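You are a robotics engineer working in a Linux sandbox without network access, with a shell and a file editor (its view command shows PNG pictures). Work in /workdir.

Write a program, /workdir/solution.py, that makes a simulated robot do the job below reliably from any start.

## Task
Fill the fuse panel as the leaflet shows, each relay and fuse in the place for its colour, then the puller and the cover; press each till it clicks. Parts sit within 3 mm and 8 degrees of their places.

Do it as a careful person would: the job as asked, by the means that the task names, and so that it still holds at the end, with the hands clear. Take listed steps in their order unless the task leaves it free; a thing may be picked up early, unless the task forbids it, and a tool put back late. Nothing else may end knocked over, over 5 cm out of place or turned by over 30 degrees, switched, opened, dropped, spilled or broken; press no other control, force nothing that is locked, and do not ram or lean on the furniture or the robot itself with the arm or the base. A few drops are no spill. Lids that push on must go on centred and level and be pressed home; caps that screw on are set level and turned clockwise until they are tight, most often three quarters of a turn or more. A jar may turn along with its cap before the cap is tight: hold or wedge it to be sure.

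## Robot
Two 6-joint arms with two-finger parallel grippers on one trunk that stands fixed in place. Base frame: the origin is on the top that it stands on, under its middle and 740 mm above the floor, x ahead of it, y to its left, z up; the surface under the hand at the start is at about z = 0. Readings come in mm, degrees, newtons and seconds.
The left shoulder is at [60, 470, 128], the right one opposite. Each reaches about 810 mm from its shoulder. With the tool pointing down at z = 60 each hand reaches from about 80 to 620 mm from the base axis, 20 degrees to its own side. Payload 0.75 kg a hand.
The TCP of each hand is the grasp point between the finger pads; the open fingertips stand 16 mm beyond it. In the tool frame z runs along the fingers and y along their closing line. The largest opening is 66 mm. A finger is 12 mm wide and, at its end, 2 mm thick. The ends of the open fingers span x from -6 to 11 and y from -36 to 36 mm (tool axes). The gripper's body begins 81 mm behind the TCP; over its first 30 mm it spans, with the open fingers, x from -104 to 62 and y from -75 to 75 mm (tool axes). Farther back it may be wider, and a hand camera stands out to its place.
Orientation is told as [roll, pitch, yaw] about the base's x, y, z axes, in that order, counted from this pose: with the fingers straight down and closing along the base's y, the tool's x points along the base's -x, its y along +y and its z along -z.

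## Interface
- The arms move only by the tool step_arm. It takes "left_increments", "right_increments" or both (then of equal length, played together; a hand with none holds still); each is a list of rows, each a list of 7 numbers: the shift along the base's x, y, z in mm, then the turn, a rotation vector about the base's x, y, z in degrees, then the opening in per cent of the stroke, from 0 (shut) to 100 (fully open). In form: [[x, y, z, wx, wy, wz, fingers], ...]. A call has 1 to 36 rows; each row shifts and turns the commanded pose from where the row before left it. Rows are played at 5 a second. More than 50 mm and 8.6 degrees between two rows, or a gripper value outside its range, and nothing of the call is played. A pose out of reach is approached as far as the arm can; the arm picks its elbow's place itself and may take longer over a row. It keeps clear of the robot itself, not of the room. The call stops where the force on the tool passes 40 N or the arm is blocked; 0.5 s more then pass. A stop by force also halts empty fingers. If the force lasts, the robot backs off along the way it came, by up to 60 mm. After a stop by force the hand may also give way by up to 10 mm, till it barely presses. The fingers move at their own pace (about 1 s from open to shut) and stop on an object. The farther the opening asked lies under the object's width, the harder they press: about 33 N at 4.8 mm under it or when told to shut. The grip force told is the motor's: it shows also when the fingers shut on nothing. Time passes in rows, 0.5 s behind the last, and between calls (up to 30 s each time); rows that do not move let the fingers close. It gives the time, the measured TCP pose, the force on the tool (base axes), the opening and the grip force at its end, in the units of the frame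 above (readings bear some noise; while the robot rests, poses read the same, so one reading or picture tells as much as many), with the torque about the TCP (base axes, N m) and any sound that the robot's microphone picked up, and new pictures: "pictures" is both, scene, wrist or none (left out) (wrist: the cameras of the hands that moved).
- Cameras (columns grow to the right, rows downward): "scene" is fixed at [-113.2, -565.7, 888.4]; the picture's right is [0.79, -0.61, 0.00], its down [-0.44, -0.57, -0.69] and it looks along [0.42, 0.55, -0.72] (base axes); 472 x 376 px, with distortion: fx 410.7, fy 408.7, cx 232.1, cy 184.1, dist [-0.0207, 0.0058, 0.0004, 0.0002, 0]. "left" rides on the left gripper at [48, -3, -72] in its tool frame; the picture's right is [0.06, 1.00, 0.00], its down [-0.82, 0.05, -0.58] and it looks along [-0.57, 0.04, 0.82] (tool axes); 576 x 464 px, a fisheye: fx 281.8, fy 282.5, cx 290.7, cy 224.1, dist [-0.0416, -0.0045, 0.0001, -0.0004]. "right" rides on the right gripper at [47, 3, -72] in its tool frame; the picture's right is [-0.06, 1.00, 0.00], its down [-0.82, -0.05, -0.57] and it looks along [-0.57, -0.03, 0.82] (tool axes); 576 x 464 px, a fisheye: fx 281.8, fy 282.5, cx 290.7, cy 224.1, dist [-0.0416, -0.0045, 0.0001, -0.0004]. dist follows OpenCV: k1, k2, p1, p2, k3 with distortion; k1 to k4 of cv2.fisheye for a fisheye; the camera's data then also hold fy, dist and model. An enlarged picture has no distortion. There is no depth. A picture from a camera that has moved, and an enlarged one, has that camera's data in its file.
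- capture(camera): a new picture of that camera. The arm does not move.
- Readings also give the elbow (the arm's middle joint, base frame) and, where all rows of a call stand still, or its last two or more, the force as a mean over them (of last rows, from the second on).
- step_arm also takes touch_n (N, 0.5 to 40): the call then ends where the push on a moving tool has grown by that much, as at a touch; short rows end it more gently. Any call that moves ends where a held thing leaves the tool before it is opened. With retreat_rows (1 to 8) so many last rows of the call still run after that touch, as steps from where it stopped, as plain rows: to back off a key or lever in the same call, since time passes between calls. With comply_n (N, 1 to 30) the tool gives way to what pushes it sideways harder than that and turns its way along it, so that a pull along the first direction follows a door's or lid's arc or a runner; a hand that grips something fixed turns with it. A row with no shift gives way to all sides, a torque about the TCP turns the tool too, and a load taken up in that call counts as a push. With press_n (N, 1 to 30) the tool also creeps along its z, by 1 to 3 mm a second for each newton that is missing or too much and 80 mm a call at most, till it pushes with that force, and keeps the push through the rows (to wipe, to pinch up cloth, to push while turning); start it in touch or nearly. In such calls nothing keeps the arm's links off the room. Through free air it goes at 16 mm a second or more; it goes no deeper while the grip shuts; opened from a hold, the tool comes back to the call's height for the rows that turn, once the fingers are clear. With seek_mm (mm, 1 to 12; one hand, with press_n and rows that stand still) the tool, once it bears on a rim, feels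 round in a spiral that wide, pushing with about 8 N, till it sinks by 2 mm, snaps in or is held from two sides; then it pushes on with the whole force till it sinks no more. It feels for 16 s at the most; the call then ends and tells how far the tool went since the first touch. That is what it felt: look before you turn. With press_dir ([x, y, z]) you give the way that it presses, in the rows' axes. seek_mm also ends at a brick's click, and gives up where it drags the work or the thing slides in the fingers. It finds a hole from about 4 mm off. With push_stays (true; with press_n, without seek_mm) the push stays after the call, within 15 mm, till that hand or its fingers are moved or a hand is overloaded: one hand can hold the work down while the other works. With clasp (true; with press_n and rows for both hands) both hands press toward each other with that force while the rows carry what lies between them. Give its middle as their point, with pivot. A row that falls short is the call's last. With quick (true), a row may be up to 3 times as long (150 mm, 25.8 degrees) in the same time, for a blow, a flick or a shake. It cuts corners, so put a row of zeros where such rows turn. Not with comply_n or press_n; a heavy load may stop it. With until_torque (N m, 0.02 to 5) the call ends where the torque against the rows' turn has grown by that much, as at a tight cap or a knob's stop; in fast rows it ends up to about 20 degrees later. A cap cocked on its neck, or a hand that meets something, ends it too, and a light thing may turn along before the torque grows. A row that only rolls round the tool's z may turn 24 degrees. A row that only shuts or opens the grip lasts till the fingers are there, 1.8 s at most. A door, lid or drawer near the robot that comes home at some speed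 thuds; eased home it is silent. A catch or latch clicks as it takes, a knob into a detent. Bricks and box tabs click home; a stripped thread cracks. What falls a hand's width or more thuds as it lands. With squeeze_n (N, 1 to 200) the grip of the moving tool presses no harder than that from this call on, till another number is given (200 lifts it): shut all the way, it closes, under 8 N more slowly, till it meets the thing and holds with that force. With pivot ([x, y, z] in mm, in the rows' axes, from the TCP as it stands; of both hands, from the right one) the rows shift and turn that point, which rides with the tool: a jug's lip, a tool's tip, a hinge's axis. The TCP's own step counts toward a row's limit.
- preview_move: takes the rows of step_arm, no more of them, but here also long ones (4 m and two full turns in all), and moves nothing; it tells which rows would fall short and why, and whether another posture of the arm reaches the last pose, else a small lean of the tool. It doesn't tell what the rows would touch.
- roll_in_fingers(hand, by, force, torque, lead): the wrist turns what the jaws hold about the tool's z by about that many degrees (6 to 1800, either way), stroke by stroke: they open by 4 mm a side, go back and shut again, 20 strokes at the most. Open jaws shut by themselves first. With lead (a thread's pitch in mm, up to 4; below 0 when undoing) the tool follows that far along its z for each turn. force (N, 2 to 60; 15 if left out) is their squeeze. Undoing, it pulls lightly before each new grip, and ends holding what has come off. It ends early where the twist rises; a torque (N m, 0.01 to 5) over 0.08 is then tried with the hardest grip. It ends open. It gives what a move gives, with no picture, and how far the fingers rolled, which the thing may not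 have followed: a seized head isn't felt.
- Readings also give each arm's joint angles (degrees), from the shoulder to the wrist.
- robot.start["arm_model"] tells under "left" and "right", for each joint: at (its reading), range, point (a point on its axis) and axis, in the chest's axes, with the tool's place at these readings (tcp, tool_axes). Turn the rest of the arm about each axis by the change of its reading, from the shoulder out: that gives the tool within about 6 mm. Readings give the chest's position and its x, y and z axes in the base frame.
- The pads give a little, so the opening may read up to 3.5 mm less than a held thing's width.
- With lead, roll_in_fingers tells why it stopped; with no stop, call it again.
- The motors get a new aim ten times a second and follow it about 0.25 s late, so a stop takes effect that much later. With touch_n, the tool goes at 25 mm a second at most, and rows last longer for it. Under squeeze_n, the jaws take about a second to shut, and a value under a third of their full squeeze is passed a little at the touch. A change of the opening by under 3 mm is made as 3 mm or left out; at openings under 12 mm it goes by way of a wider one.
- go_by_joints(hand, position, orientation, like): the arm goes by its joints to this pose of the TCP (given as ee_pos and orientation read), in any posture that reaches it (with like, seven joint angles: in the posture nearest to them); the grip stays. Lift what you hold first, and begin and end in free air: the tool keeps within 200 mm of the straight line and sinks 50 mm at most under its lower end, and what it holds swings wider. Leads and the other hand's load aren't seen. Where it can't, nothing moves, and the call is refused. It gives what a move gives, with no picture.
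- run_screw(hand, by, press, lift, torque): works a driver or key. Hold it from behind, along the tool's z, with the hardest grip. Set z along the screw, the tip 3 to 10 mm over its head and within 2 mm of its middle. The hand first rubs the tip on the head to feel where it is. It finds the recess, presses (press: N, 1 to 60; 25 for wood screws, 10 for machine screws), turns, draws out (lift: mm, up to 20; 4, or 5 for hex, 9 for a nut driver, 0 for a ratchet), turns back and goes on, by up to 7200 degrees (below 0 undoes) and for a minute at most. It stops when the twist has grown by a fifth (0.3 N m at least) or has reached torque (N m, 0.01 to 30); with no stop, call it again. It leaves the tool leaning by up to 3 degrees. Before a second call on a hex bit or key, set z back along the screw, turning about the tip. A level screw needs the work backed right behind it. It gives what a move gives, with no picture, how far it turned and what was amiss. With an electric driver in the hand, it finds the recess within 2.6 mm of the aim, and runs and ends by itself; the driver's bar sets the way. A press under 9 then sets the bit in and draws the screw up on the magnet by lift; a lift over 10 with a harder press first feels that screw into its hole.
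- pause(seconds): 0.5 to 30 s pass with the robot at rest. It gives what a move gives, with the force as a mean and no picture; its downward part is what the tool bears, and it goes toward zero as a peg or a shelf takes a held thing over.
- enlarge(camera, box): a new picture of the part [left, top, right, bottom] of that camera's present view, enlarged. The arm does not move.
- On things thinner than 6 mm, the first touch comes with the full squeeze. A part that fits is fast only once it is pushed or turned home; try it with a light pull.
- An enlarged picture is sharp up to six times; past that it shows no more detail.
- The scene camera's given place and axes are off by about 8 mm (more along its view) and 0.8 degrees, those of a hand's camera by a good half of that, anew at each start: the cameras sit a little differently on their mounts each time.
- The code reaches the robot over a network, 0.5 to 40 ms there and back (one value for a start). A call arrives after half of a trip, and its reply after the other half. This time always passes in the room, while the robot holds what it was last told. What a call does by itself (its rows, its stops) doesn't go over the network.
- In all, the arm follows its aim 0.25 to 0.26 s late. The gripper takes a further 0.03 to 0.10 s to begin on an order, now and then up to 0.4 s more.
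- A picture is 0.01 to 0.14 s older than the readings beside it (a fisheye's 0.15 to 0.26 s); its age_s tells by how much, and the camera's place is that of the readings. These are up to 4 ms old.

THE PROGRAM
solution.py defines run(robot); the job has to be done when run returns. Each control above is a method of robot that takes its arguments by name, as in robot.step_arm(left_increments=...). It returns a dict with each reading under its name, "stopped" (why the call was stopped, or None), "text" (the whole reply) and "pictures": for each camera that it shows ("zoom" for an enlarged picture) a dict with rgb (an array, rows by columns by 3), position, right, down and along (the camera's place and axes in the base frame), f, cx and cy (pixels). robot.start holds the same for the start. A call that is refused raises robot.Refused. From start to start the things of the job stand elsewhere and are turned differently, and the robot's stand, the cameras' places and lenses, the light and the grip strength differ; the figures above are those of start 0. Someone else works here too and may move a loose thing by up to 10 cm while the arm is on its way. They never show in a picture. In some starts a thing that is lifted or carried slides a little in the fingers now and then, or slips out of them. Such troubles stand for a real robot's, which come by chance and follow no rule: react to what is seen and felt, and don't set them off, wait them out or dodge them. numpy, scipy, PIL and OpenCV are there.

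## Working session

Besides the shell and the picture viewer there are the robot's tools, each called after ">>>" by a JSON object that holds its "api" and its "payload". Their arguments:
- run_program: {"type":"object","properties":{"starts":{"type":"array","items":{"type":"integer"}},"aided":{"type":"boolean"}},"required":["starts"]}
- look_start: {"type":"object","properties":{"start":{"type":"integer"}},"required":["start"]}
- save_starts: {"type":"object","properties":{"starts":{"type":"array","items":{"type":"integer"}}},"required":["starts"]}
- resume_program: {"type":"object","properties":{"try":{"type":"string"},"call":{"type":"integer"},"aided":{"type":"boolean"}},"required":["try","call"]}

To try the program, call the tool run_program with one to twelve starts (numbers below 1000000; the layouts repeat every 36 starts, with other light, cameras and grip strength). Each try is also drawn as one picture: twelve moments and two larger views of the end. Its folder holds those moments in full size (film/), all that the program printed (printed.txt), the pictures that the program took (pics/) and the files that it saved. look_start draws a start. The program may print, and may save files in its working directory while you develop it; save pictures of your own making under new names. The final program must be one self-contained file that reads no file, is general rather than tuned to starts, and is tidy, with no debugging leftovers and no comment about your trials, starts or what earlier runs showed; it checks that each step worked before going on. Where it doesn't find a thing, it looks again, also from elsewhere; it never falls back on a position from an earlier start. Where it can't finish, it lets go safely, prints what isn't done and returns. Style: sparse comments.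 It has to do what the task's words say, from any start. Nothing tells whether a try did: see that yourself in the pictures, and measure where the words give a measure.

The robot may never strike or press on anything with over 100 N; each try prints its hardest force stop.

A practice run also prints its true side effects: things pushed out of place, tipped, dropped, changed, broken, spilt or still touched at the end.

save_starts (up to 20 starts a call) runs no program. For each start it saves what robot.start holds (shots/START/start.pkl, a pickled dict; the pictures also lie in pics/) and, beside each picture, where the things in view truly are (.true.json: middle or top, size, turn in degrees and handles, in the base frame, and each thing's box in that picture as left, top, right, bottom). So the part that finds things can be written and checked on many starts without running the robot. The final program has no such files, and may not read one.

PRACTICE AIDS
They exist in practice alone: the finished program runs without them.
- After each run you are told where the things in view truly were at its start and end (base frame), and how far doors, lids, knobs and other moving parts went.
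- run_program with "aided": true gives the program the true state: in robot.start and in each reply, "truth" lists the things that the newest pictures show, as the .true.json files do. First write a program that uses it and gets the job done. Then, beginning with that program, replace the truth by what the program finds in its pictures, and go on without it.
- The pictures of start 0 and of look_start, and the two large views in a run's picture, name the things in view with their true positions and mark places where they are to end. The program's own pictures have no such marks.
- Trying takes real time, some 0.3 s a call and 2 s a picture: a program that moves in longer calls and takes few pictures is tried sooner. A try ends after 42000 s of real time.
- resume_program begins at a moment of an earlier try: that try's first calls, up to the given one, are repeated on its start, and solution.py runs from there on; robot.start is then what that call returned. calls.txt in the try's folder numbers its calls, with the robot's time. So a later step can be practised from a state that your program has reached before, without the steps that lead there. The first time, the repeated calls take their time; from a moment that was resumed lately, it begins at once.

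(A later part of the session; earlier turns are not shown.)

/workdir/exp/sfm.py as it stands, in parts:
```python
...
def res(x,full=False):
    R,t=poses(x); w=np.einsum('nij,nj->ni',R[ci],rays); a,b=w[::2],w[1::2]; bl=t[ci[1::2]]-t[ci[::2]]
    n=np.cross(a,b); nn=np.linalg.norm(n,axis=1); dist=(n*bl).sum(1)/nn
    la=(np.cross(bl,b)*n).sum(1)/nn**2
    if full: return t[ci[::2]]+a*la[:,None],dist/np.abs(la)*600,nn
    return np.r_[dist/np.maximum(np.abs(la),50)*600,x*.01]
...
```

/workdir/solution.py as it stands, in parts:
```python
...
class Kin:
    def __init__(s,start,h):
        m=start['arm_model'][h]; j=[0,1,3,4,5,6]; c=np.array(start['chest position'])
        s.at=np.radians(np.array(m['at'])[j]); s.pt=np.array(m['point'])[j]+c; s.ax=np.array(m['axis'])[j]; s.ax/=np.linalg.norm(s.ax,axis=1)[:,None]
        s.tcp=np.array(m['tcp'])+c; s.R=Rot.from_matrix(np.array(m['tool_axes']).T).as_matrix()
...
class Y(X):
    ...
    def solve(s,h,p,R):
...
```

View /workdir/v/a.png

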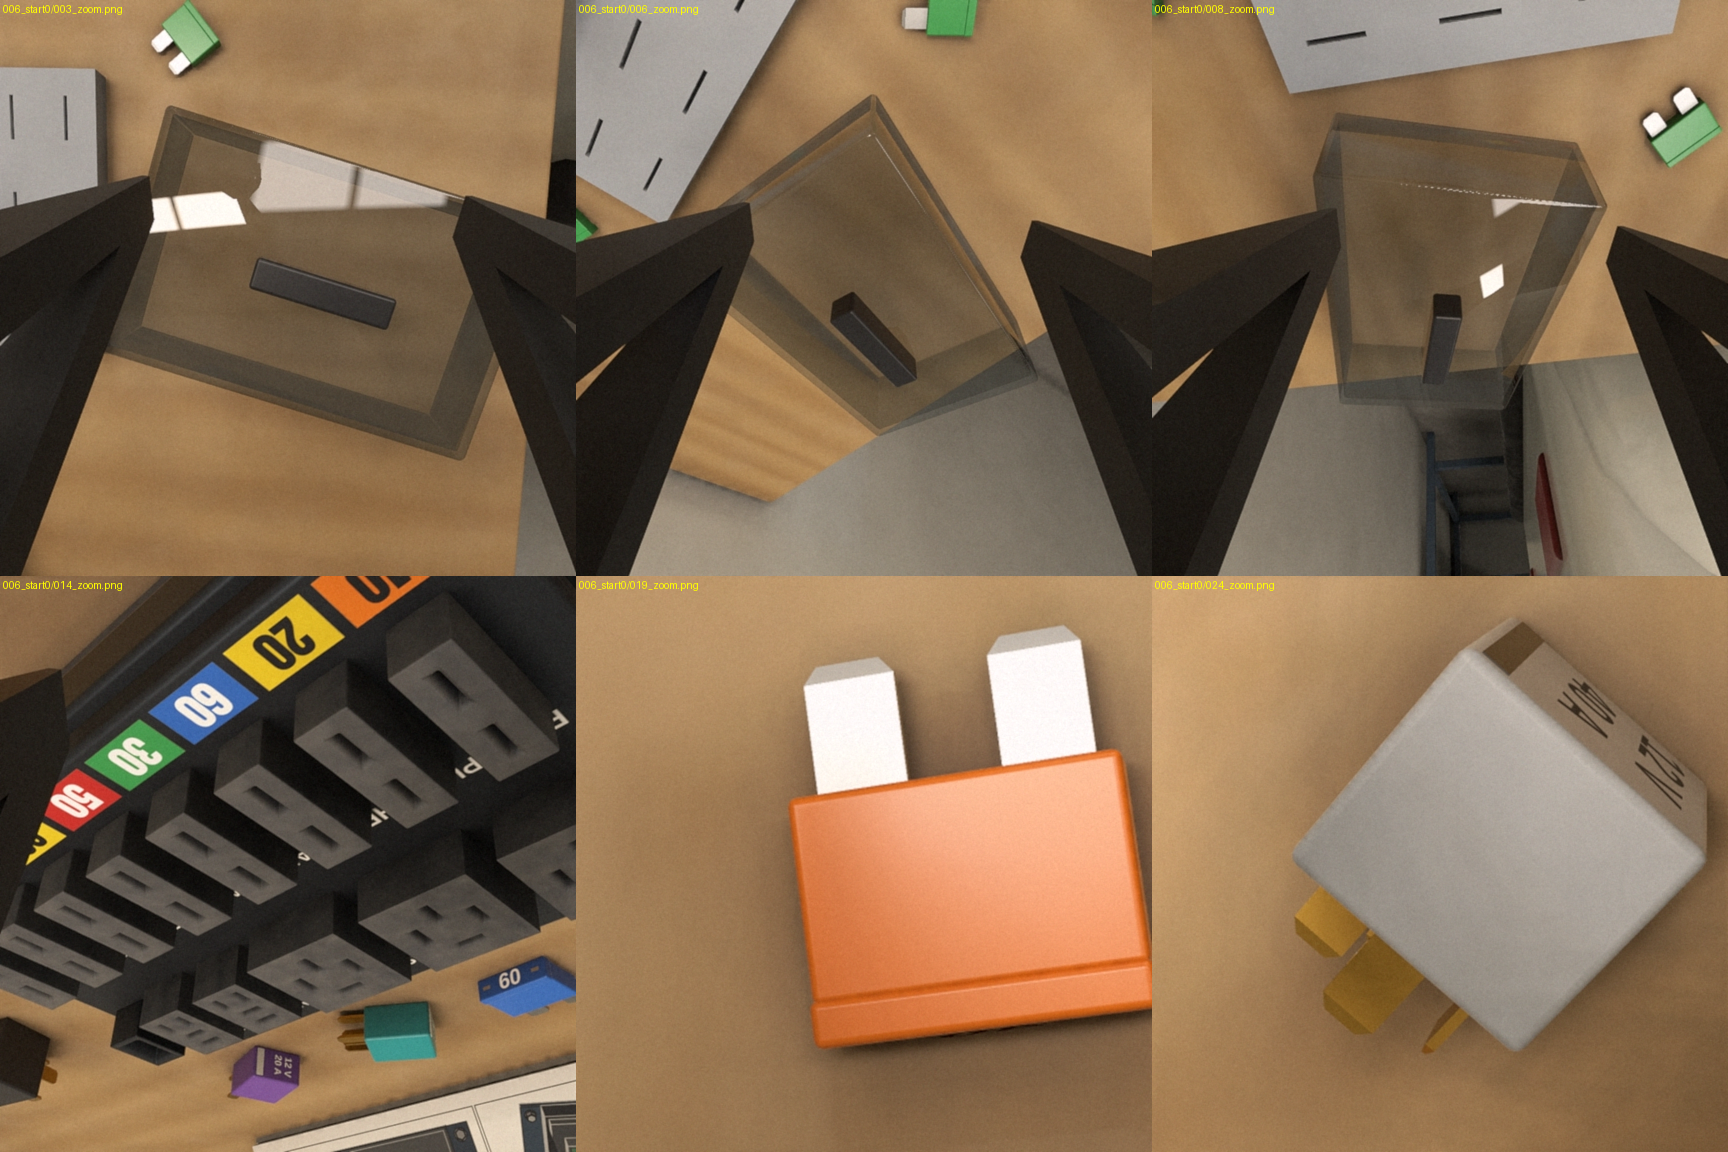

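View /workdir/v/b.png

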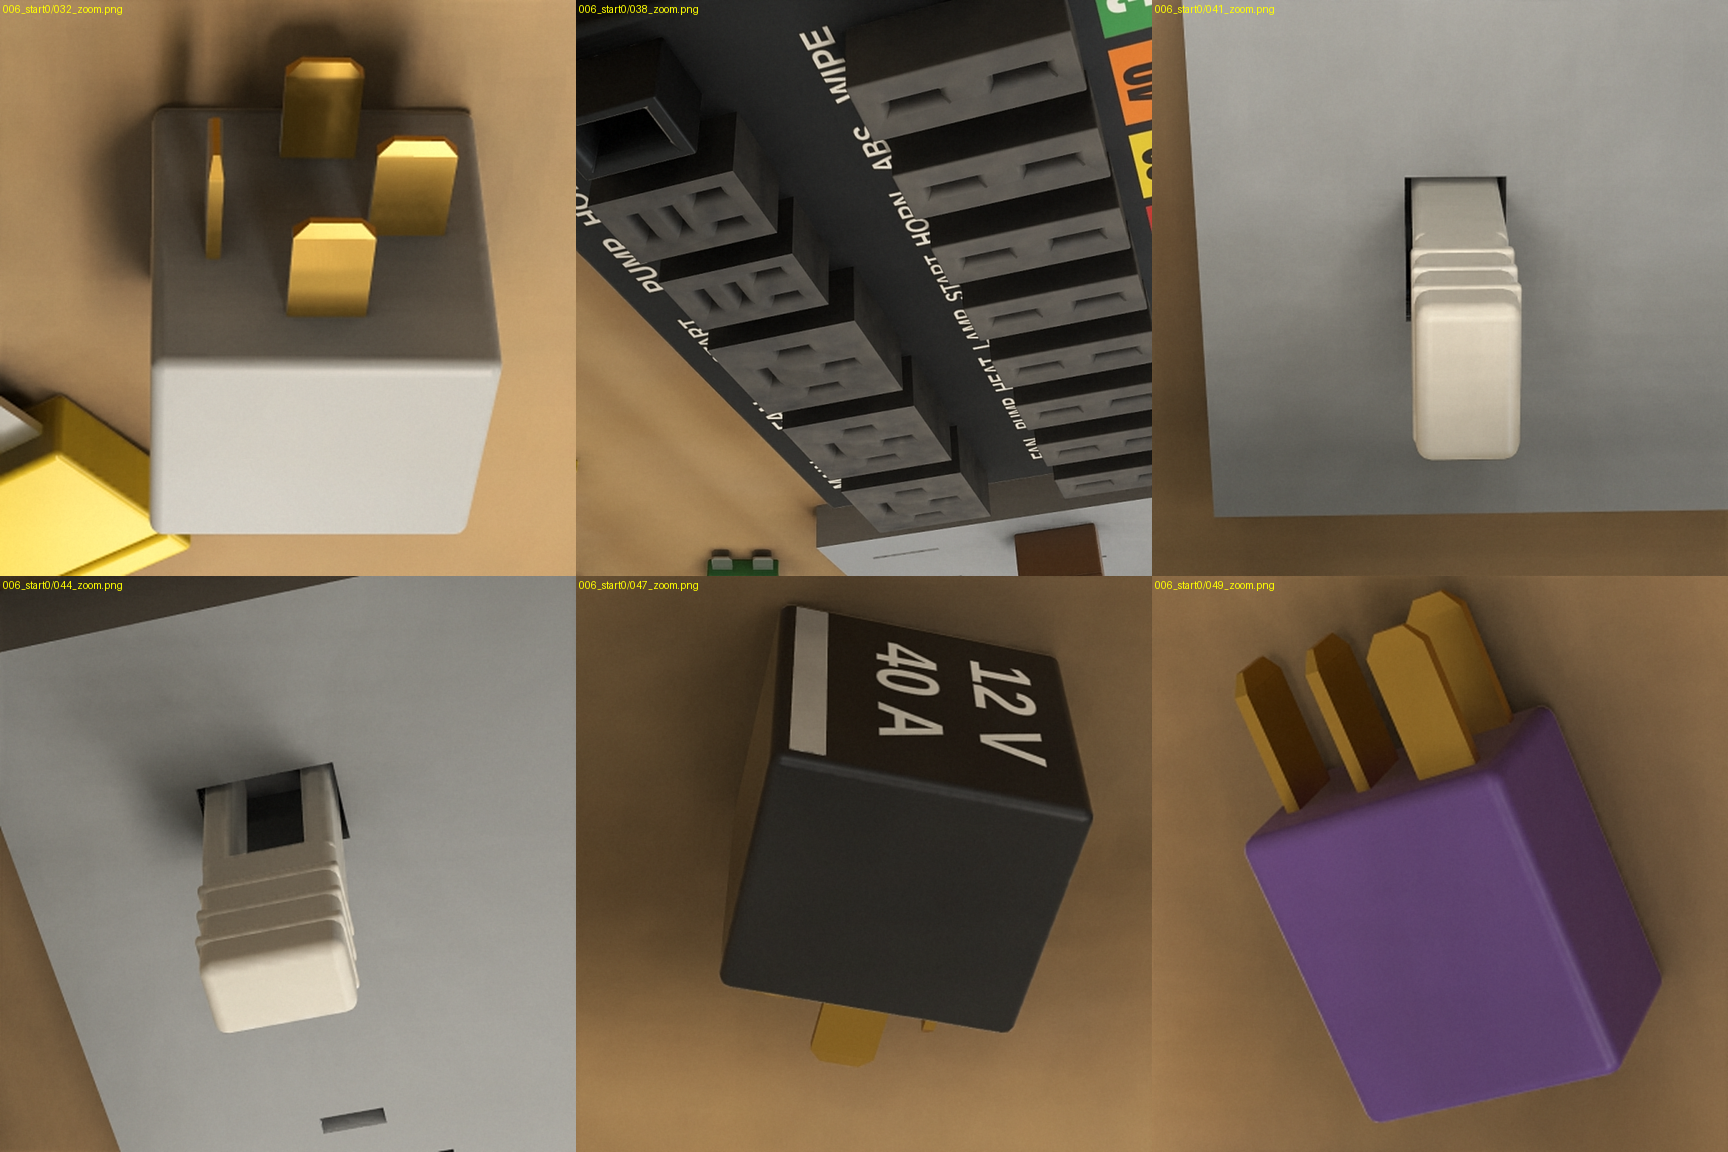

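```bash
cd /workdir
cat > src/10_math.py <<'EOF'
"""Fills the fuse panel: relays, fuses, puller, cover.

One hand lifts a part off the bench, the other takes it over by its top and plugs it in. All places
come from the hand cameras, by fitting the known shapes to the edges in their pictures.
Units: mm, radians, N. A pose is a 4 x 4 matrix; a twist is (shift, rotation vector).
"""
import itertools

import cv2
import numpy as np
from scipy.spatial import ConvexHull
from scipy.spatial.transform import Rotation

HANDS = ('left', 'right')
OTHER = {'left': 'right', 'right': 'left'}
DEG = np.pi / 180
EX, EY, EZ = np.eye(3)


class Trouble(Exception):
    """A step did not work out."""


# ---------------------------------------------------------------- poses

def unit(v):
    v = np.asarray(v, float)
    return v / (np.linalg.norm(v, axis=-1, keepdims=True) + 1e-12)


def cross_matrix(v):
    return np.array([[0, -v[2], v[1]], [v[2], 0, -v[0]], [-v[1], v[0], 0]])


def rot(w):
    angle = np.sqrt(np.dot(w, w))
    if angle < 1e-12:
        return np.eye(3)
    k = cross_matrix(np.asarray(w) / angle)
    return np.eye(3) + np.sin(angle) * k + (1 - np.cos(angle)) * k @ k


def rotvec(r):
    v = np.array([r[2, 1] - r[1, 2], r[0, 2] - r[2, 0], r[1, 0] - r[0, 1]]) / 2
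    sin, cos = np.sqrt(v @ v), (np.trace(r) - 1) / 2
    if cos < -0.99:
        return Rotation.from_matrix(r).as_rotvec()
    return v * np.arctan2(sin, cos) / sin if sin > 1e-12 else v


def pose(r=None, p=(0, 0, 0)):
    t = np.eye(4)
    t[:3, 3] = p
    if r is not None:
        t[:3, :3] = r
    return t


def shift(x=0.0, y=0.0, z=0.0):
    return pose(p=(x, y, z))


def turn(axis, degrees):
    return pose(rot(np.asarray(axis) * degrees * DEG))


def inv(t):
    return pose(t[:3, :3].T, -t[:3, :3].T @ t[:3, 3])


def apply(t, points):
    return np.asarray(points, float) @ t[:3, :3].T + t[:3, 3]


def from_twist(d):
    return pose(rot(d[3:]), d[:3])


def twist(t):
    return np.r_[t[:3, 3], rotvec(t[:3, :3])]


def adjoint(t):
    """Carries a twist from the frame t into its parent."""
    r = t[:3, :3]
    return np.block([[r, cross_matrix(t[:3, 3]) @ r], [np.zeros((3, 3)), r]])


def axes(z, x):
    """The rotation with this z and an x as near as may be to the given one."""
    z = unit(z)
    x = unit(x - z * np.dot(x, z))
    return np.c_[x, np.cross(z, x), z]


def spread(mm, degrees):
    return np.diag(np.r_[np.broadcast_to(mm, 3), np.broadcast_to(degrees, 3) * DEG] ** 2)


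def lean(direction, target=EZ):
    return np.arccos(np.clip(np.dot(direction, target), -1, 1)) / DEG


EOF
cat > src/20_fit.py <<'EOF'
# ---------------------------------------------------------------- pictures and shape fitting

class View:
    """A picture with its lens, and the pose at which the camera is believed to have stood."""

    def __init__(self, picture, at=None):
        self.rgb = picture['rgb']
        self.f = np.array([picture['f'], picture.get('fy', picture['f'])], float)
        self.c = np.array([picture['cx'], picture['cy']], float)
        self.k = picture['dist'] if picture.get('model') == 'fisheye' else None
        u, _, vt = np.linalg.svd(np.c_[picture['right'], picture['down'], picture['along']])
        self.told = pose(u @ vt, picture['position'])
        self.at = self.told if at is None else at
        self.size = np.array(self.rgb.shape[1::-1])
        self.log = cv2.GaussianBlur(np.log(self.rgb.astype(np.float32) + 25), (0, 0), 0.7)

    def bend(self, angle):
        a2, k = angle * angle, self.k
        return 1 + a2 * (k[0] + a2 * (k[1] + a2 * (k[2] + a2 * k[3])))

    def project(self, points):
        v = apply(inv(self.at), points)
        if self.k is None:
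            return v[..., :2] / np.maximum(v[..., 2:], 1e-3) * self.f + self.c
        r = np.hypot(v[..., 0], v[..., 1]) + 1e-9
        angle = np.minimum(np.arctan2(r, v[..., 2]), 1.5)
        return v[..., :2] * (angle * self.bend(angle) / r)[..., None] * self.f + self.c

    def rays(self, pixels):
        m = (np.asarray(pixels, float) - self.c) / self.f
        if self.k is None:
            v = unit(np.concatenate([m, np.ones_like(m[..., :1])], -1))
        else:
            angle = r = np.hypot(m[..., 0], m[..., 1]) + 1e-9
            for _ in range(5):
                angle = r / self.bend(angle)
            v = np.concatenate([m * (np.sin(angle) / r)[..., None], np.cos(angle)[..., None]], -1)
        return v @ self.at[:3, :3].T

    def ground(self, pixels, z=0.0):
        v = self.rays(pixels)
        return self.at[:3, 3] + v * (z - self.at[2, 3]) / np.minimum(v[..., 2:], -1e-3)

    def holds(self, pixels, margin=3):
        ok = ((pixels >= margin) & (pixels <= self.size - 1 - margin)).all(-1)
        if self.k is not None:
            ok &= np.linalg.norm(pixels - self.c, axis=-1) < self.size[0] / 2 - 8 - margin
        return ok

    def sample(self, image, pixels):
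        grid = pixels.reshape(len(pixels), -1, 2).astype(np.float32)
        values = cv2.remap(image, grid, None, cv2.INTER_LINEAR, borderMode=cv2.BORDER_REPLICATE)
        return values.reshape(pixels.shape[:-1] + image.shape[2:])


def box(x, y, z):
    """Lower and upper corner; each span is (from, to), or a width about zero."""
    return np.array([(-s / 2, s / 2) if np.isscalar(s) else sorted(s) for s in (x, y, z)], float).T


def corners(b):
    return np.array(list(itertools.product(*b.T)))


def box_planes(b):
    return np.r_[np.c_[-np.eye(3), b[0]], np.c_[np.eye(3), -b[1]]]


def placed(t, solids):
    """Convex solids are arrays of planes (normal, offset), negative inside."""
    back = inv(t)
    return [planes @ back for planes in solids]


def hidden(points, eye, solids):
    out = np.zeros(len(points), bool)
    for planes in solids:
        start = points @ planes[:, :3].T + planes[:, 3]
        slope = planes[:, :3] @ eye + planes[:, 3] - start
        at = -start / np.where(np.abs(slope) < 1e-9, 1e-9, slope)
        enter = np.where(slope < 0, at, 0).max(1)
        out |= np.maximum(enter, 0) < np.minimum(np.where(slope < 0, 1, at).min(1), 1)
    return out


class Shape:
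    """Boxes, and points along those edges that show in pictures."""

    def __init__(self):
        self.boxes, self.solids, self.points = [], [], np.zeros((0, 15))

    def line(self, a, b, n1, n2, step, radius=0.0, weight=1.0, bright=0):
        """An edge between faces n1 and n2; bright tells whether face n1 is the lighter side."""
        a, b = np.asarray(a, float), np.asarray(b, float)
        length = np.linalg.norm(b - a)
        n = max(1, round(length / step))
        end = min(0.3, (radius + 0.4) / length)
        s = end + (1 - 2 * end) * (np.arange(n) + 0.5) / n
        rest = np.r_[(b - a) / length, n1, n2, radius, weight, bright]
        self.points = np.r_[self.points, np.c_[a + s[:, None] * (b - a), np.tile(rest, (n, 1))]]

    def add(self, b, step=0.0, radius=0.0, weight=1.0, bright=0, rim=None, sides=True, foot=True):
        """A box; with a step also its edges: the upper rim, the upright sides, the foot."""
        self.boxes.append(b)
        self.solids.append(box_planes(b + [[0.1 + 0.3 * radius], [-0.1 - 0.3 * radius]]))
        if not step:
            return
        for (i, j, k), si, sj in itertools.product(((2, 0, 1), (2, 1, 0), (0, 1, 2)), (0, 1), (0, 1)):
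            if (i == 0 and not sides) or (i == 2 and si == 0 and not foot) or (i == 2 and si == 1 and rim is False):
                continue
            ends = b.copy()
            ends[:, i], ends[:, j] = b[si, i], b[sj, j]
            n1, n2 = np.eye(3)[i] * (2 * si - 1), np.eye(3)[j] * (2 * sj - 1)
            self.line(*ends, n1, n2, step, radius, weight, bright if i == 2 and si else 0)

    def mark(self, x, y, z, step, weight=1.0, bright=1):
        """A rectangle printed on a face that looks along z."""
        ring = np.array([[x[0], y[0], z], [x[1], y[0], z], [x[1], y[1], z], [x[0], y[1], z]])
        for a, b in zip(ring, np.roll(ring, -1, 0)):
            self.line(a, b, EZ, unit(unit(np.cross(b - a, EZ)) * 0.01 + EZ), step, 0, weight, bright)

    def outline(self, eye):
        """The edge points that face the eye, their directions, outward sides, weights and row numbers."""
        p, t, n1, n2, (radius, weight, bright) = *np.split(self.points[:, :12], 4, 1), self.points[:, 12:].T
        sight = unit(eye - p)
        f1, f2 = (sight * n1).sum(1), (sight * n2).sum(1)
        crease = np.minimum(f1, f2) > 0.08
        out = unit(np.cross(t, sight))
        away = np.where(crease[:, None], n2 - n1, n1 + n2)
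        out *= np.sign((out * away).sum(1))[:, None]
        p = p + radius[:, None] * (np.where(crease[:, None], unit(n1 + n2), out) - n1 - n2)
        weight = weight * np.where(crease & (radius > 0), 0.5, 1)
        keep = (np.maximum(f1, f2) > 0.08) & (np.abs((sight * t).sum(1)) < 0.97)
        keep = np.flatnonzero(keep)
        keep = keep[~hidden(p[keep], eye, self.solids)]
        return p[keep], t[keep], out[keep], weight[keep], (bright * (f1 > 0.08))[keep], keep


def edge_profiles(shape, at, view, screens, reach):
    """For each visible edge point: edge strength across it, and how a twist of the shape moves it (px)."""
    eye = view.at[:3, 3]
    p, t, out, weight, bright, index = shape.outline(apply(inv(at), eye))
    world = apply(at, p)
    u = view.project(world)
    keep = view.holds(u) & ~hidden(world, eye, screens)
    p, t, out, weight, bright, index, world, u = (a[keep] for a in (p, t, out, weight, bright, index, world, u))
    if len(p) < 4:
        return None
    slope = np.stack([view.project(world + 0.05 * at[:3, i]) - u for i in range(3)], -1) / 0.05
    along = unit(np.einsum('nij,nj->ni', slope, t))
    normal = along[:, ::-1] * [1, -1]
    normal *= np.sign(np.einsum('ni,nij,nj->n', normal, slope, out))[:, None]
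    pull = np.einsum('ni,nij->nj', normal, slope)
    offsets = np.arange(-2 * reach - 2, 2 * reach + 2.1) / 2
    line = u[:, None] + offsets[None, :, None] * normal[:, None]
    colour = sum(view.sample(view.log, line + s * along[:, None]) for s in (-2, -1, 0, 1, 2)) / 5
    step = colour[:, :-4] - colour[:, 4:]
    strength = np.linalg.norm(step, axis=-1) * np.where(bright[:, None] * step.sum(-1) < 0, 0.1, 1)
    strength *= view.holds(line[:, 2:-2], 1)
    return dict(strength=strength, jac=np.c_[pull, np.cross(p, pull)], weight=weight, u=u, normal=normal,
                index=index)


def ridges(strength, floor):
    """Sub-pixel offsets of the local maxima, and how much each counts as an edge."""
    a, b, c = strength[:, :-2], strength[:, 1:-1], strength[:, 2:]
    peak = (b > a) & (b >= c) & (b > floor)
    offset = np.arange(b.shape[1]) - (b.shape[1] - 1) / 2 + np.clip((c - a) / (4 * b - 2 * a - 2 * c + 1e-9), -.5, .5)
    return offset / 2, np.where(peak, b / (b + 4 * floor), 0)


def search(strength, jac, weight, cov, offset, floor, rng):
    """The twist that lays most points on edges, by sampling from cov and narrowing down."""
    worth = ridges(strength, floor)[1].astype(np.float32)
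    middle, rows = (worth.shape[1] - 1) / 2, np.arange(len(worth))[None] * (worth.shape[1] + 2)
    info, mean = np.linalg.inv(cov), -offset
    for count in (3000, 1200, 800, 600, 600):
        width = np.clip(0.25 * np.median(np.sqrt(np.einsum('ni,ij,nj->n', jac, cov, jac))), 0.8, 4)
        soft = np.zeros_like(worth)
        for s in range(-int(4 * width), int(4 * width) + 1):
            moved = np.roll(np.pad(worth, ((0, 0), (20, 20))), s, 1)[:, 20:-20]
            soft = np.maximum(soft, moved * np.float32(np.exp(-(s / 2 / width) ** 2 / 2)))
        soft = np.pad(soft, ((0, 0), (1, 1))).ravel()
        d = mean + rng.standard_normal((count, 6)) @ np.linalg.cholesky(cov).T
        cols = np.clip(np.rint(2 * d @ jac.T + middle).astype(int), -1, worth.shape[1]) + 1
        score = soft[rows + cols] @ weight / weight.sum()
        score -= 0.002 * np.einsum('ni,ij,nj->n', d + offset, info, d + offset)
        best = d[np.argsort(-score)[:25]]
        mean = best[:5].mean(0)
        cov = 0.8 * (best - mean).T @ (best - mean) / len(best) + 0.05 * cov
    return mean


class Fit:
    """Moves a shape from a guess, uncertain by cov in its own frame, onto the edges in the views."""

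    def __init__(self, shape, guess, cov, views, screens=(), floor=0.04, searches=2):
        rng = np.random.default_rng(0)
        self.at, self.share, self.count, self.cov = guess, 0.0, 0, cov
        info = np.linalg.inv(cov)
        for stage in range(searches + 4):
            offset = twist(inv(guess) @ self.at)
            reach = 5
            if stage < searches:
                scale = 1 if stage == 0 else 0.12
                seen = self.profiles(shape, views, screens, 1)
                if seen is None:
                    return
                sway = np.sqrt(np.einsum('ni,ij,nj->n', seen['jac'], cov * scale, seen['jac']))
                reach = int(np.clip(2.5 * np.percentile(sway, 80), 6, 70))
            seen = self.profiles(shape, views, screens, reach)
            if seen is None:
                return
            strength, jac, weight = seen['strength'], seen['jac'], seen['weight']
            if stage < searches:
                few = slice(None, None, 1 + len(jac) // 400)
                d = search(strength[few], jac[few], weight[few], cov * scale, offset * (stage == 0), floor, rng)
            else:
                where, worth = ridges(strength, floor)
                d, rows = np.zeros(6), np.arange(len(jac))
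                for width in ((2.5, 2, 1.5) if stage == searches else (1.2, 0.9, 0.7)):
                    gap = where - (jac @ d)[:, None]
                    pick = np.argmax(worth * np.exp(-(gap / (1.5 * width)) ** 2 / 2), 1)
                    miss, found = gap[rows, pick], worth[rows, pick]
                    w = weight * found / (1 + (miss / width) ** 2) ** 2
                    normal = jac.T * w @ jac + info
                    d = d + np.linalg.solve(normal, jac.T @ (w * miss) - info @ (offset + d))
                good = (np.abs(miss) < 1.2) & (found > 0)
                self.share, self.count = weight[good].sum() / weight.sum(), int(good.sum())
                self.score = (weight * found * np.exp(-miss ** 2 / 2)).sum() / weight.sum()
                self.cov, self.seen = np.linalg.inv(normal), dict(seen, miss=miss, good=good, w=w)
            self.at = self.at @ from_twist(d)

    def profiles(self, shape, views, screens, reach):
        parts = [edge_profiles(shape, self.at, view, screens, reach) for view in views]
        parts = [dict(p, view=np.full(len(p['u']), i)) for i, p in enumerate(parts) if p]
        return {key: np.concatenate([p[key] for p in parts]) for key in parts[0]} if parts else None


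EOF
cat > tools/dev.py <<'EOF'
import glob, pickle, sys, time
for _f in sorted(glob.glob('/workdir/src/[0-9]*.py')): exec(compile(open(_f).read(),_f,'exec'))
np.set_printoptions(precision=2,suppress=True,linewidth=170)
def load(run): return pickle.load(open(glob.glob('/workdir/runs/%03d_*/log.pkl'%run)[0],'rb'))
def overlay(view,fit=None,i=0,scale=1,gain=1.0,text=''):
    im=np.clip(255*(view.rgb/255.)**(1/gain),0,255).astype(np.uint8); im=cv2.resize(im,None,fx=scale,fy=scale,interpolation=cv2.INTER_CUBIC)
    for f in (fit if isinstance(fit,(list,tuple)) else [fit]):
        if f is not None and hasattr(f,'seen'):
            s=f.seen
            for u,g,v in zip(s['u'],s['good'],s['view']):
                if v==i: cv2.circle(im,tuple(np.rint(((u+.5)*scale-.5)*16).astype(int)),14,(0,255,0) if g else (255,0,255),-1,cv2.LINE_AA,4)
    cv2.putText(im,text,(3,14),0,.5,(255,255,0),1,cv2.LINE_AA)
    return im
def sheet(ims,out='/workdir/v/a.png',cols=3,size=None):
    if size: ims=[cv2.resize(i,None,fx=size/max(i.shape[:2]),fy=size/max(i.shape[:2]),interpolation=cv2.INTER_AREA) for i in ims]
    h=max(i.shape[0] for i in ims);w=max(i.shape[1] for i in ims); M=np.zeros((h*((len(ims)+cols-1)//cols),w*min(cols,len(ims)),3),np.uint8)
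    for k,i in enumerate(ims): M[k//cols*h:k//cols*h+i.shape[0],k%cols*w:k%cols*w+i.shape[1]]=i
    cv2.imwrite(out,M[...,::-1])
EOF
cat > exp/calpanel.py <<'EOF'
exec(open('/workdir/tools/dev.py').read())
from scipy.optimize import least_squares
P=dict(deck=30,lx0=-60,lx1=-48.3,lw=19,ly=0,fx=-29,fl=34,fw=13,fz=42.5,fy=0,rx=28,cw=32,cz=42,c0=72,c1=33,c2=-6,sl=27,sw=19,sz=42,s0=-40,s1=-66,px=28,py=-87,pl=20,pw=14,pz=44,dw=124,dl=194,bw=130,bl=200,bz=24,plw=130,pll=244,plz=4,dx=0,dy=0)
def make(p,n=None):
    g=type('g',(),p); s=Shape()
    def line(a,b,n1,n2,step,radius=0.,weight=1.,bright=0,_l=s.line):
        k=len(cnt); L=np.linalg.norm(np.asarray(b,float)-a); cnt.append(max(1,round(L/step)) if n is None else n[k]); _l(a,b,n1,n2,L/cnt[-1],radius,weight,bright)
    cnt=[]; s.line=line
    for i in range(8):
        y=77-22*i
        s.mark((g.lx0,g.lx1),(y+g.ly-g.lw/2,y+g.ly+g.lw/2),g.deck,3)
        s.add(box(g.fl,g.fw,(g.deck,g.fz))+[g.fx,y+g.fy,0],3,bright=1,sides=False,foot=False)
    for y in(g.c0,g.c1,g.c2): s.add(box(g.cw,g.cw,(g.deck,g.cz))+[g.rx,y,0],3,bright=1,sides=False,foot=False)
    for y in(g.s0,g.s1): s.add(box(g.sl,g.sw,(g.deck,g.sz))+[g.rx,y,0],3,bright=1,sides=False,foot=False)
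    s.add(box(g.pl,g.pw,(g.deck,g.pz))+[g.px,g.py,0],2,sides=False,foot=False,weight=.5)
    s.add(box(g.dw,g.dl,(g.bz,g.deck))+[g.dx,g.dy,0],5,radius=1,weight=.5,sides=False,foot=False)
    s.add(box(g.bw,g.bl,(g.plz,g.bz))+[g.dx,g.dy,0],5,radius=1,weight=.5)
    s.add(box(g.plw,g.pll,(0,g.plz))+[g.dx,g.dy,0],5,weight=.5)
    return s,cnt
def fingermask(v):
    return []
if __name__=='__main__':
    d=load(4); pics=[p for r in d['log'][2:] for p in r.get('pictures',{}).values()]
    R,t=pickle.load(open('/workdir/exp/sfm.pkl','rb'))
    # panel in sfm frame (ortho picture coordinates)
    c=np.array([90-472/6,130-835/6,0]); A=pose(rot(EZ*-1.75*DEG),c*1.03-[0,0,30])
    G=[]
    for g in range(6):
        at=inv(A)@pose(R[g],t[g]*1.03); G.append([View(p,at) for p in pics[3*g+1:3*g+3]])
    s,_=make(P); ims=[]
    for vs in G:
        t0=time.time(); f=Fit(s,np.eye(4),spread(2,.5),vs); print(twist(f.at),f.share,f.count,time.time()-t0); ims.append(overlay(vs[0],f,gain=1.4))
        for v in vs: v.at=inv(f.at)@v.at
    pickle.dump([[v.at for v in vs] for vs in G],open('/workdir/exp/poses4.pkl','wb'))
    sheet(ims)
EOF
python3 exp/calpanel.py
```

```text
[ 0.04 -0.39  0.12  0.   -0.02 -0.  ] 0.6794707639778063 897 0.19459009170532227
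[-0.99 -0.41 -0.38  0.    0.01 -0.  ] 0.6753431140558448 825 0.1669766902923584
[-0.68 -0.71 -0.12  0.   -0.01 -0.01] 0.648854961832061 505 0.1579275131225586
[-0.47 -0.64 -0.27 -0.   -0.01 -0.01] 0.6413934426229508 717 0.1709282398223877
[-0.31 -0.33 -0.43  0.   -0.01 -0.  ] 0.6255754475703325 698 0.1644442081451416
[-0.23 -0.4  -0.   -0.   -0.02 -0.  ] 0.632607481853713 650 0.154707670211792
```

View /workdir/v/a.png

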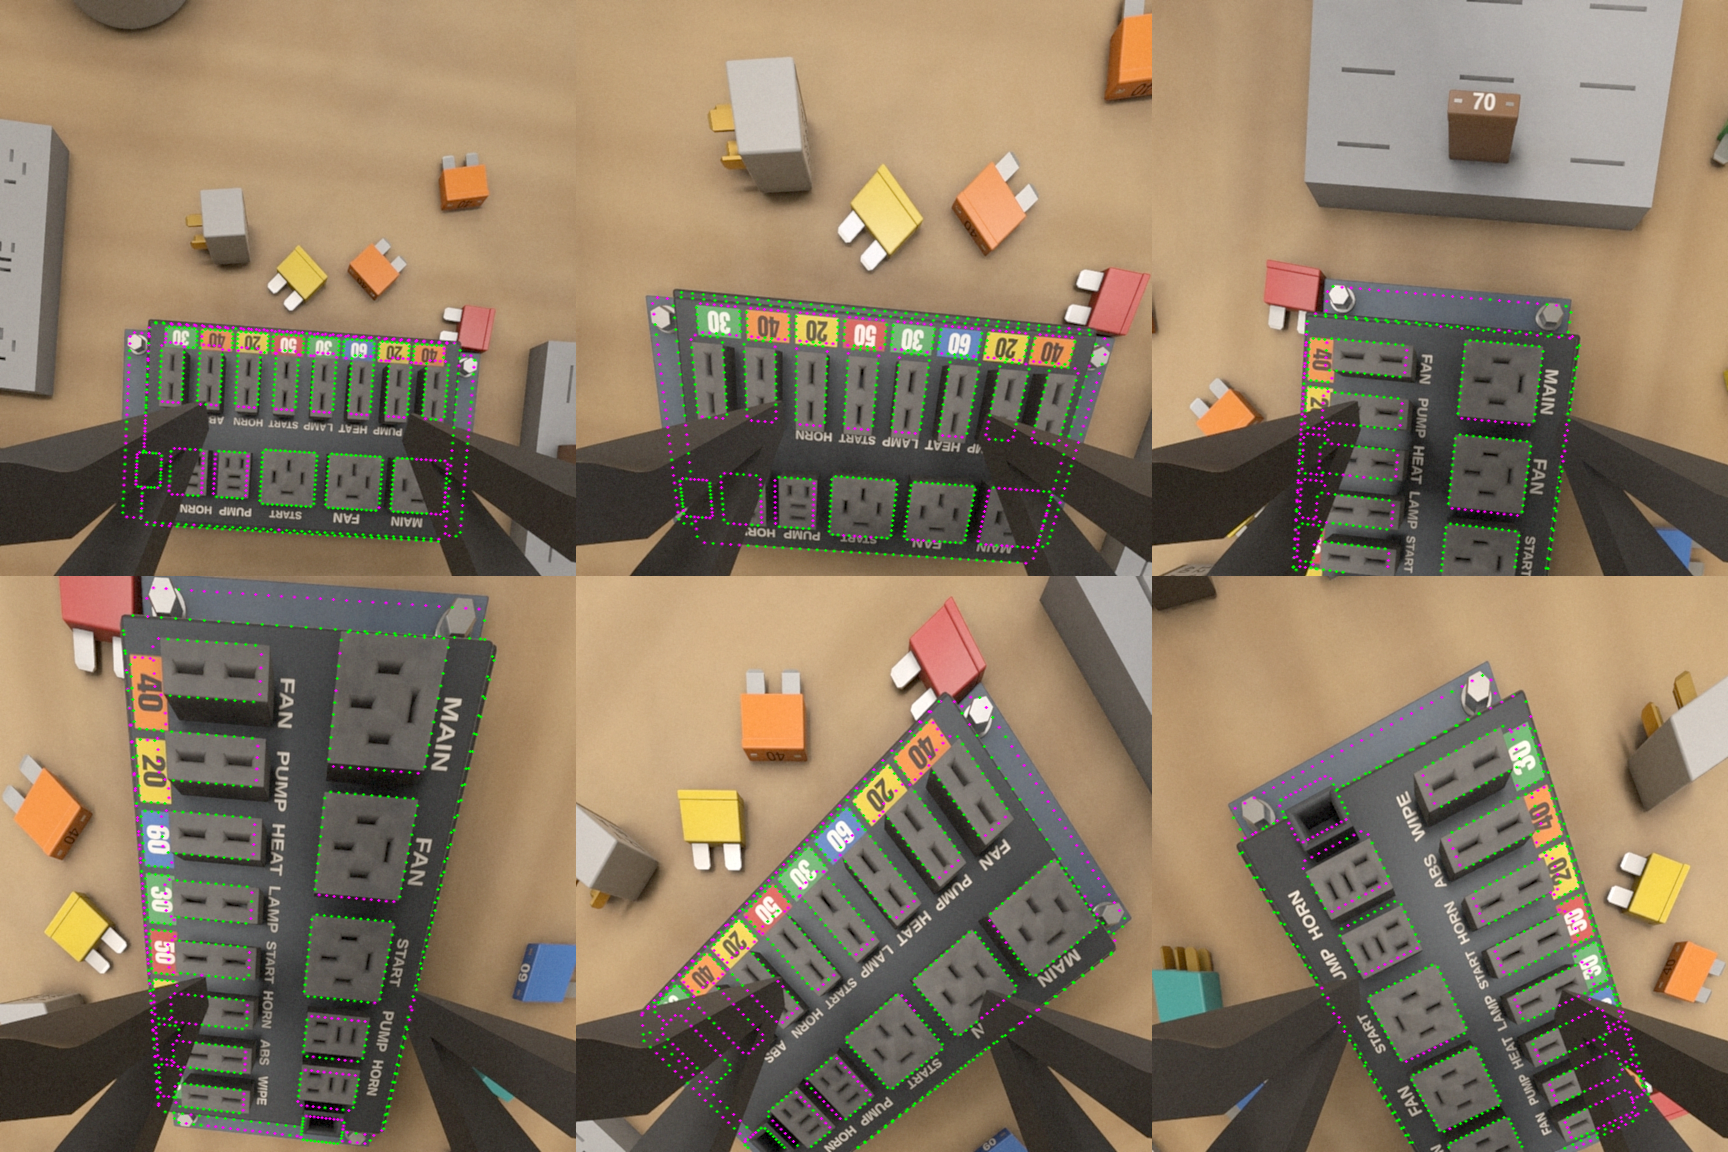

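```bash
cd /workdir; cat > tools/calib.py <<'EOF'
def calibrate(make,P,groups,free,rounds=(8,6,5,4,3,3,2,2,2),floor=.04,prior=None,quiet=False):
    """groups: dict(at=shape pose, views, cov, [guess], [arg], [screens]); make(P,arg,counts)->(shape,counts); key 'tie' shares one pose"""
    P=dict(P); P0=dict(P); ties=sorted({g.get('tie',i) for i,g in enumerate(groups)},key=str); m=len(free); N=m+6*len(ties)
    for g in groups: g.setdefault('guess',g['at'].copy())
    for reach in rounds:
        data=[]; cache={}
        for i,g in enumerate(groups):
            a=g.get('arg')
            if a not in cache:
                s,cnt=make(P,a,None); cache[a]=(s,np.stack([(make({**P,k:P[k]+.01},a,cnt)[0].points[:,:3]-s.points[:,:3])/.01 for k in free],-1) if m else np.zeros((len(s.points),3,0)))
            s,D=cache[a]; o=m+6*ties.index(g.get('tie',i))
            for v in g['views']:
                e=edge_profiles(s,g['at'],v,g.get('screens',()),int(np.ceil(reach))+2)
                if e is None: continue
                J=np.zeros((len(e['u']),N)); J[:,:m]=np.einsum('ni,nik->nk',e['jac'][:,:3],D[e['index']]); J[:,o:o+6]=e['jac']
                data.append((J,*ridges(e['strength'],floor),e['weight']))
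        where=data[0][1]; J=np.concatenate([d[0] for d in data]); worth=np.concatenate([d[2] for d in data]); weight=np.concatenate([d[3] for d in data]); where=np.concatenate([d[1] for d in data])
        info=np.zeros((N,N)); off=np.zeros(N); info[range(m),range(m)]=[1/(prior or {}).get(k,3)**2 for k in free]; off[:m]=[P[k]-P0[k] for k in free]
        for i,g in enumerate(groups):
            o=m+6*ties.index(g.get('tie',i)); info[o:o+6,o:o+6]=np.linalg.inv(g['cov']); off[o:o+6]=twist(inv(g['guess'])@g['at'])
        d=np.zeros(N); rows=np.arange(len(J))
        for width in np.array([1,.7,.5,.4])*reach:
            gap=where-(J@d)[:,None]; pick=np.argmax(worth*np.exp(-(gap/(1.5*width))**2/2),1); miss,found=gap[rows,pick],worth[rows,pick]
            w=weight*found/(1+(miss/width)**2)**2; H=J.T*w@J+info; d=d+np.linalg.solve(H,J.T@(w*miss)-info@(off+d))
        for k,x in zip(free,d): P[k]+=x
        for i,g in enumerate(groups):
            o=m+6*ties.index(g.get('tie',i)); g['at']=g['at']@from_twist(d[o:o+6])
    sd=np.sqrt(np.diag(np.linalg.inv(H)))[:m]
    if not quiet: print('inl',((np.abs(miss)<1)&(found>0)).mean(),'med',np.median(np.abs(miss[found>0])),' '.join('%s=%.3f(%.2f)'%(k,P[k],s) for k,s in zip(free,sd)))
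    return P
def counted(s,n):
    cnt=[]; _l=s.line
    def line(a,b,n1,n2,step,radius=0.,weight=1.,bright=0):
        k=len(cnt); L=np.linalg.norm(np.asarray(b,float)-a); cnt.append(max(1,round(L/step)) if n is None else n[k]); _l(a,b,n1,n2,L/cnt[-1],radius,weight,bright)
    s.line=line; return cnt
def told_tool(r,h): return pose(Rotation.from_euler('xyz',r[h+'_orientation'],degrees=True).as_matrix()@np.diag([-1.,1,-1]),r[h+'_ee_pos'])
EOF
echo "exec(open('/workdir/tools/calib.py').read())" >> tools/dev.py
cat > exp/calfinger.py <<'EOF'
exec(open('/workdir/tools/dev.py').read())
for s in (0,1,2,3):
    st=pickle.load(open(f'/workdir/shots/{s}/start.pkl','rb'))
    for h in HANDS: m=inv(told_tool(st,h))@View(st['pictures'][h]).told; print(s,h,m[:3,3],m[:3,2],st['pictures'][h]['f'],st['pictures'][h]['cx'],st['pictures'][h]['rgb'].shape)
d=load(5); L=d['log']
zs=[];last=d['start']
for r in L:
    if 'left_ee_pos' in r: last=r
    if 'zoom' in r.get('pictures',{}): zs.append((r['pictures']['zoom'],last))
def onplane(z,px,ax,val):
    v=View(z[0]); v.at=inv(told_tool(z[1],'left'))@v.at; r=v.rays(np.array(px,float)); return v.at[:3,3]+r*((val-v.at[ax,3])/r[:,ax])[:,None]
print('016',onplane(zs[7],[[311,137],[371,134],[150,545],[450,450],[507,520],[335,240],[243,540],[390,480]],1,-1))
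print('006 finger',onplane(zs[1],[[292,110],[312,110],[242,238],[354,236],[258,255],[338,255],[258,285],[338,285]],1,-14))
print('006 mid',onplane(zs[1],[[97,355],[120,312],[143,301],[200,324],[165,392],[232,290],[232,381],[355,305],[355,365],[372,282],[393,266],[412,288],[392,308],[235,425],[345,400],[248,495],[330,548],[365,480]],1,0))
print('008',onplane(zs[2],[[162,275],[442,278],[162,322],[442,327],[272,114],[323,114],[221,238],[375,238],[222,275],[374,275]],0,20))
print('009',onplane(zs[3],[[255,141],[265,141],[416,138],[426,137],[80,520],[120,410],[205,565],[235,560],[452,565],[478,560],[576,440]],0,0))
EOF
python3 exp/calfinger.py
```

```text
0 left [ 48.1   -3.01 -71.72] [-0.58  0.04  0.82] 281.8 290.7 (464, 576, 3)
0 right [ 47.86   2.92 -71.1 ] [-0.58 -0.03  0.82] 281.8 290.7 (464, 576, 3)
1 left [ 46.93  -2.75 -71.6 ] [-0.57  0.03  0.82] 281.8 290.7 (464, 576, 3)
1 right [ 47.49   3.06 -71.23] [-0.57 -0.04  0.82] 281.8 290.7 (464, 576, 3)
2 left [ 47.2   -2.6  -71.99] [-0.57  0.03  0.82] 281.8 290.7 (464, 576, 3)
2 right [ 47.84   2.82 -71.2 ] [-0.58 -0.04  0.82] 281.8 290.7 (464, 576, 3)
3 left [ 47.77  -2.66 -71.77] [-0.58  0.04  0.82] 281.8 290.7 (464, 576, 3)
3 right [ 47.62   2.86 -71.27] [-0.57 -0.03  0.82] 281.8 290.7 (464, 576, 3)
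016 [[  6.62  -1.    16.58]
 [ 16.52  -1.    16.84]
 [-21.25  -1.   -50.09]
 [ 28.31  -1.   -35.51]
 [ 37.36  -1.   -47.16]
 [ 10.21  -1.    -0.54]
 [ -5.95  -1.   -49.57]
 [ 18.37  -1.   -40.22]]
006 finger [[  5.91 -14.    16.24]
 [ 16.36 -14.    16.01]
 [-21.67 -14.   -50.06]
 [ 36.79 -14.   -50.29]
 [-13.51 -14.   -59.11]
 [ 28.22 -14.   -60.02]
 [-13.86 -14.   -74.75]
 [ 27.87 -14.   -75.65]]
006 mid [[-105.29    0.   -114.83]
 [ -91.95    0.    -91.13]
 [ -78.97    0.    -85.26]
 [ -47.39    0.    -98.78]
 [ -67.73    0.   -136.25]
 [ -29.11    0.    -80.2 ]
 [ -30.2     0.   -130.92]
 [  39.37    0.    -90.05]
 [  38.6     0.   -123.47]
 [  49.15    0.    -77.43]
 [  61.07    0.    -68.76]
 [  71.38    0.    -81.26]
 [  59.97    0.    -92.17]
 [ -29.05    0.   -155.45]
 [  32.58    0.   -142.83]
 [ -22.65    0.   -194.51]
 [  22.36    0.   -224.86]
 [  42.71    0.   -187.53]]
008 [[ 20.   -60.46 -67.71]
 [ 20.    79.69 -69.55]
 [ 20.   -60.25 -90.96]
 [ 20.    79.23 -93.8 ]
 [ 20.    -5.29  13.51]
 [ 20.    20.66  13.47]
 [ 20.   -31.02 -49.33]
 [ 20.    46.36 -49.5 ]
 [ 20.   -30.46 -67.79]
 [ 20.    45.63 -67.97]]
009 [[  0.    -5.39  18.78]
 [  0.    -3.71  18.78]
 [  0.    21.62  19.25]
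 [  0.    23.3   19.42]
 [  0.   -34.52 -44.59]
 [  0.   -27.93 -26.35]
 [  0.   -13.8  -52.07]
 [  0.    -8.84 -51.26]
 [  0.    27.1  -52.17]
 [  0.    31.41 -51.35]
 [  0.    47.89 -31.49]]
```

```bash
cd /workdir; cat > exp/calfinger.py <<'EOF'
exec(open('/workdir/tools/dev.py').read())
P=dict(xa=8.5,xb=-1.5,t=1.7,sa=.226,sb=.418,ya=.07,yb=.07,yc=.46,y0=0.,zb=0.,y0c=0.)
def make(p,op,n):
    g=type('g',(),p); s=Shape(); cnt=counted(s,n)
    for sg in(-1,1):
        f=lambda x,y,z:np.array([x,sg*(y+g.y0+op/2),z]); inn=np.array([0,-sg,0.]); cam=unit([1,0,.226]); out=unit([0,sg,.46]); far=unit([-1,0,.418])
        s.line(f(g.xa,g.t,16),f(g.xa+g.sa*30,g.t+g.yc*30,-14),cam,out,1)
        s.line(f(g.xb,0,16+g.zb),f(g.xb-g.sb*40,g.yb*40,-24),inn,far,1.5)
        s.line(f(g.xa,0,16),f(g.xb,0,16+g.zb),inn,EZ,.7)
        s.line(f(g.xa,0,16),f(g.xa,g.t,16),cam,EZ,.3)
        s.line(f(g.xa,0,16),f(g.xa+g.sa*40,g.ya*40,-24),inn,cam,2,weight=.3)
    return s,cnt
G=[]
for s in range(20):
    st=pickle.load(open(f'/workdir/shots/{s}/start.pkl','rb'))
    for h in HANDS:
        v=View(st['pictures'][h]); v.at=inv(told_tool(st,h))@v.at
        C=adjoint(v.at)@spread(3,.35)@adjoint(v.at).T
        f=Fit(make(P,66,None)[0],np.eye(4),C,[v],floor=.03); G.append(dict(at=f.at,guess=np.eye(4),cov=C,views=[v],arg=66,tie=(s,h),fit=f))
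print([round(g['fit'].share,2) for g in G])
def add(run,h):
    d=load(run); last=d['start']; g0=[g for g in G if g['tie']==(0,h)][0]; v0=g0['views'][0]
    for r in d['log']:
        if h+'_ee_pos' in r: last=r
        for k,p in r.get('pictures',{}).items():
            if k=='scene' or np.linalg.norm(p['position']-told_tool(last,h)[:3,3])>95 or last[h+'_opening']<10: continue
            G.append(dict(g0,views=[View(p,v0.at)],arg=round(last[h+'_opening']) if last[h+'_opening']>65 else last[h+'_opening']))
for h in HANDS: add(5,h); add(4,h)
P=calibrate(make,P,G,list(P)[:-1],floor=.03,prior={k:.05 for k in('sa','sb','ya','yb','yc')})
T=np.array([twist(inv(g['views'][0].at)@inv(g['at'])@g['views'][0].at)/[1,1,1,DEG,DEG,DEG] for g in G[:40]])
for k in(0,1): print(T[k::2].mean(0),T[k::2].std(0))
ims=[]
for g in [G[0],G[3],G[8],G[40],G[43],G[-2]]:
    f=Fit(make(P,g['arg'],None)[0],g['at'],spread(.01,.001),g['views'],floor=.03,searches=0); im=overlay(g['views'][0],f,gain=1.5,scale=2); ims.append(im[220:620,250:950] if g is not G[-2] else cv2.resize(im[500:],(700,400)))
sheet(ims,cols=2)
EOF
python3 exp/calfinger.py
```

```text
[np.float64(0.73), np.float64(0.78), np.float64(0.68), np.float64(0.76), np.float64(0.67), np.float64(0.72), np.float64(0.79), np.float64(0.67), np.float64(0.75), np.float64(0.79), np.float64(0.71), np.float64(0.76), np.float64(0.78), np.float64(0.76), np.float64(0.64), np.float64(0.75), np.float64(0.73), np.float64(0.74), np.float64(0.69), np.float64(0.79), np.float64(0.68), np.float64(0.69), np.float64(0.72), np.float64(0.67), np.float64(0.71), np.float64(0.7), np.float64(0.69), np.float64(0.79), np.float64(0.7), np.float64(0.56), np.float64(0.61), np.float64(0.74), np.float64(0.73), np.float64(0.75), np.float64(0.7), np.float64(0.7), np.float64(0.7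), np.float64(0.67), np.float64(0.68), np.float64(0.7)]
inl 0.8973245552598403 med 0.17196994993648868 xa=8.089(0.48) xb=-1.866(0.48) t=1.701(0.06) sa=0.188(0.00) sb=0.361(0.01) ya=0.114(0.00) yb=0.102(0.00) yc=0.477(0.01) y0=-0.045(0.06) zb=0.052(0.09)
[-0.71 -0.36 -0.85 -0.02  0.12  0.05] [2.52 3.34 4.96 0.2  0.19 0.49]
[ 0.47  1.58 -1.08 -0.01 -0.08  0.02] [2.92 2.39 3.56 0.24 0.19 0.69]
```

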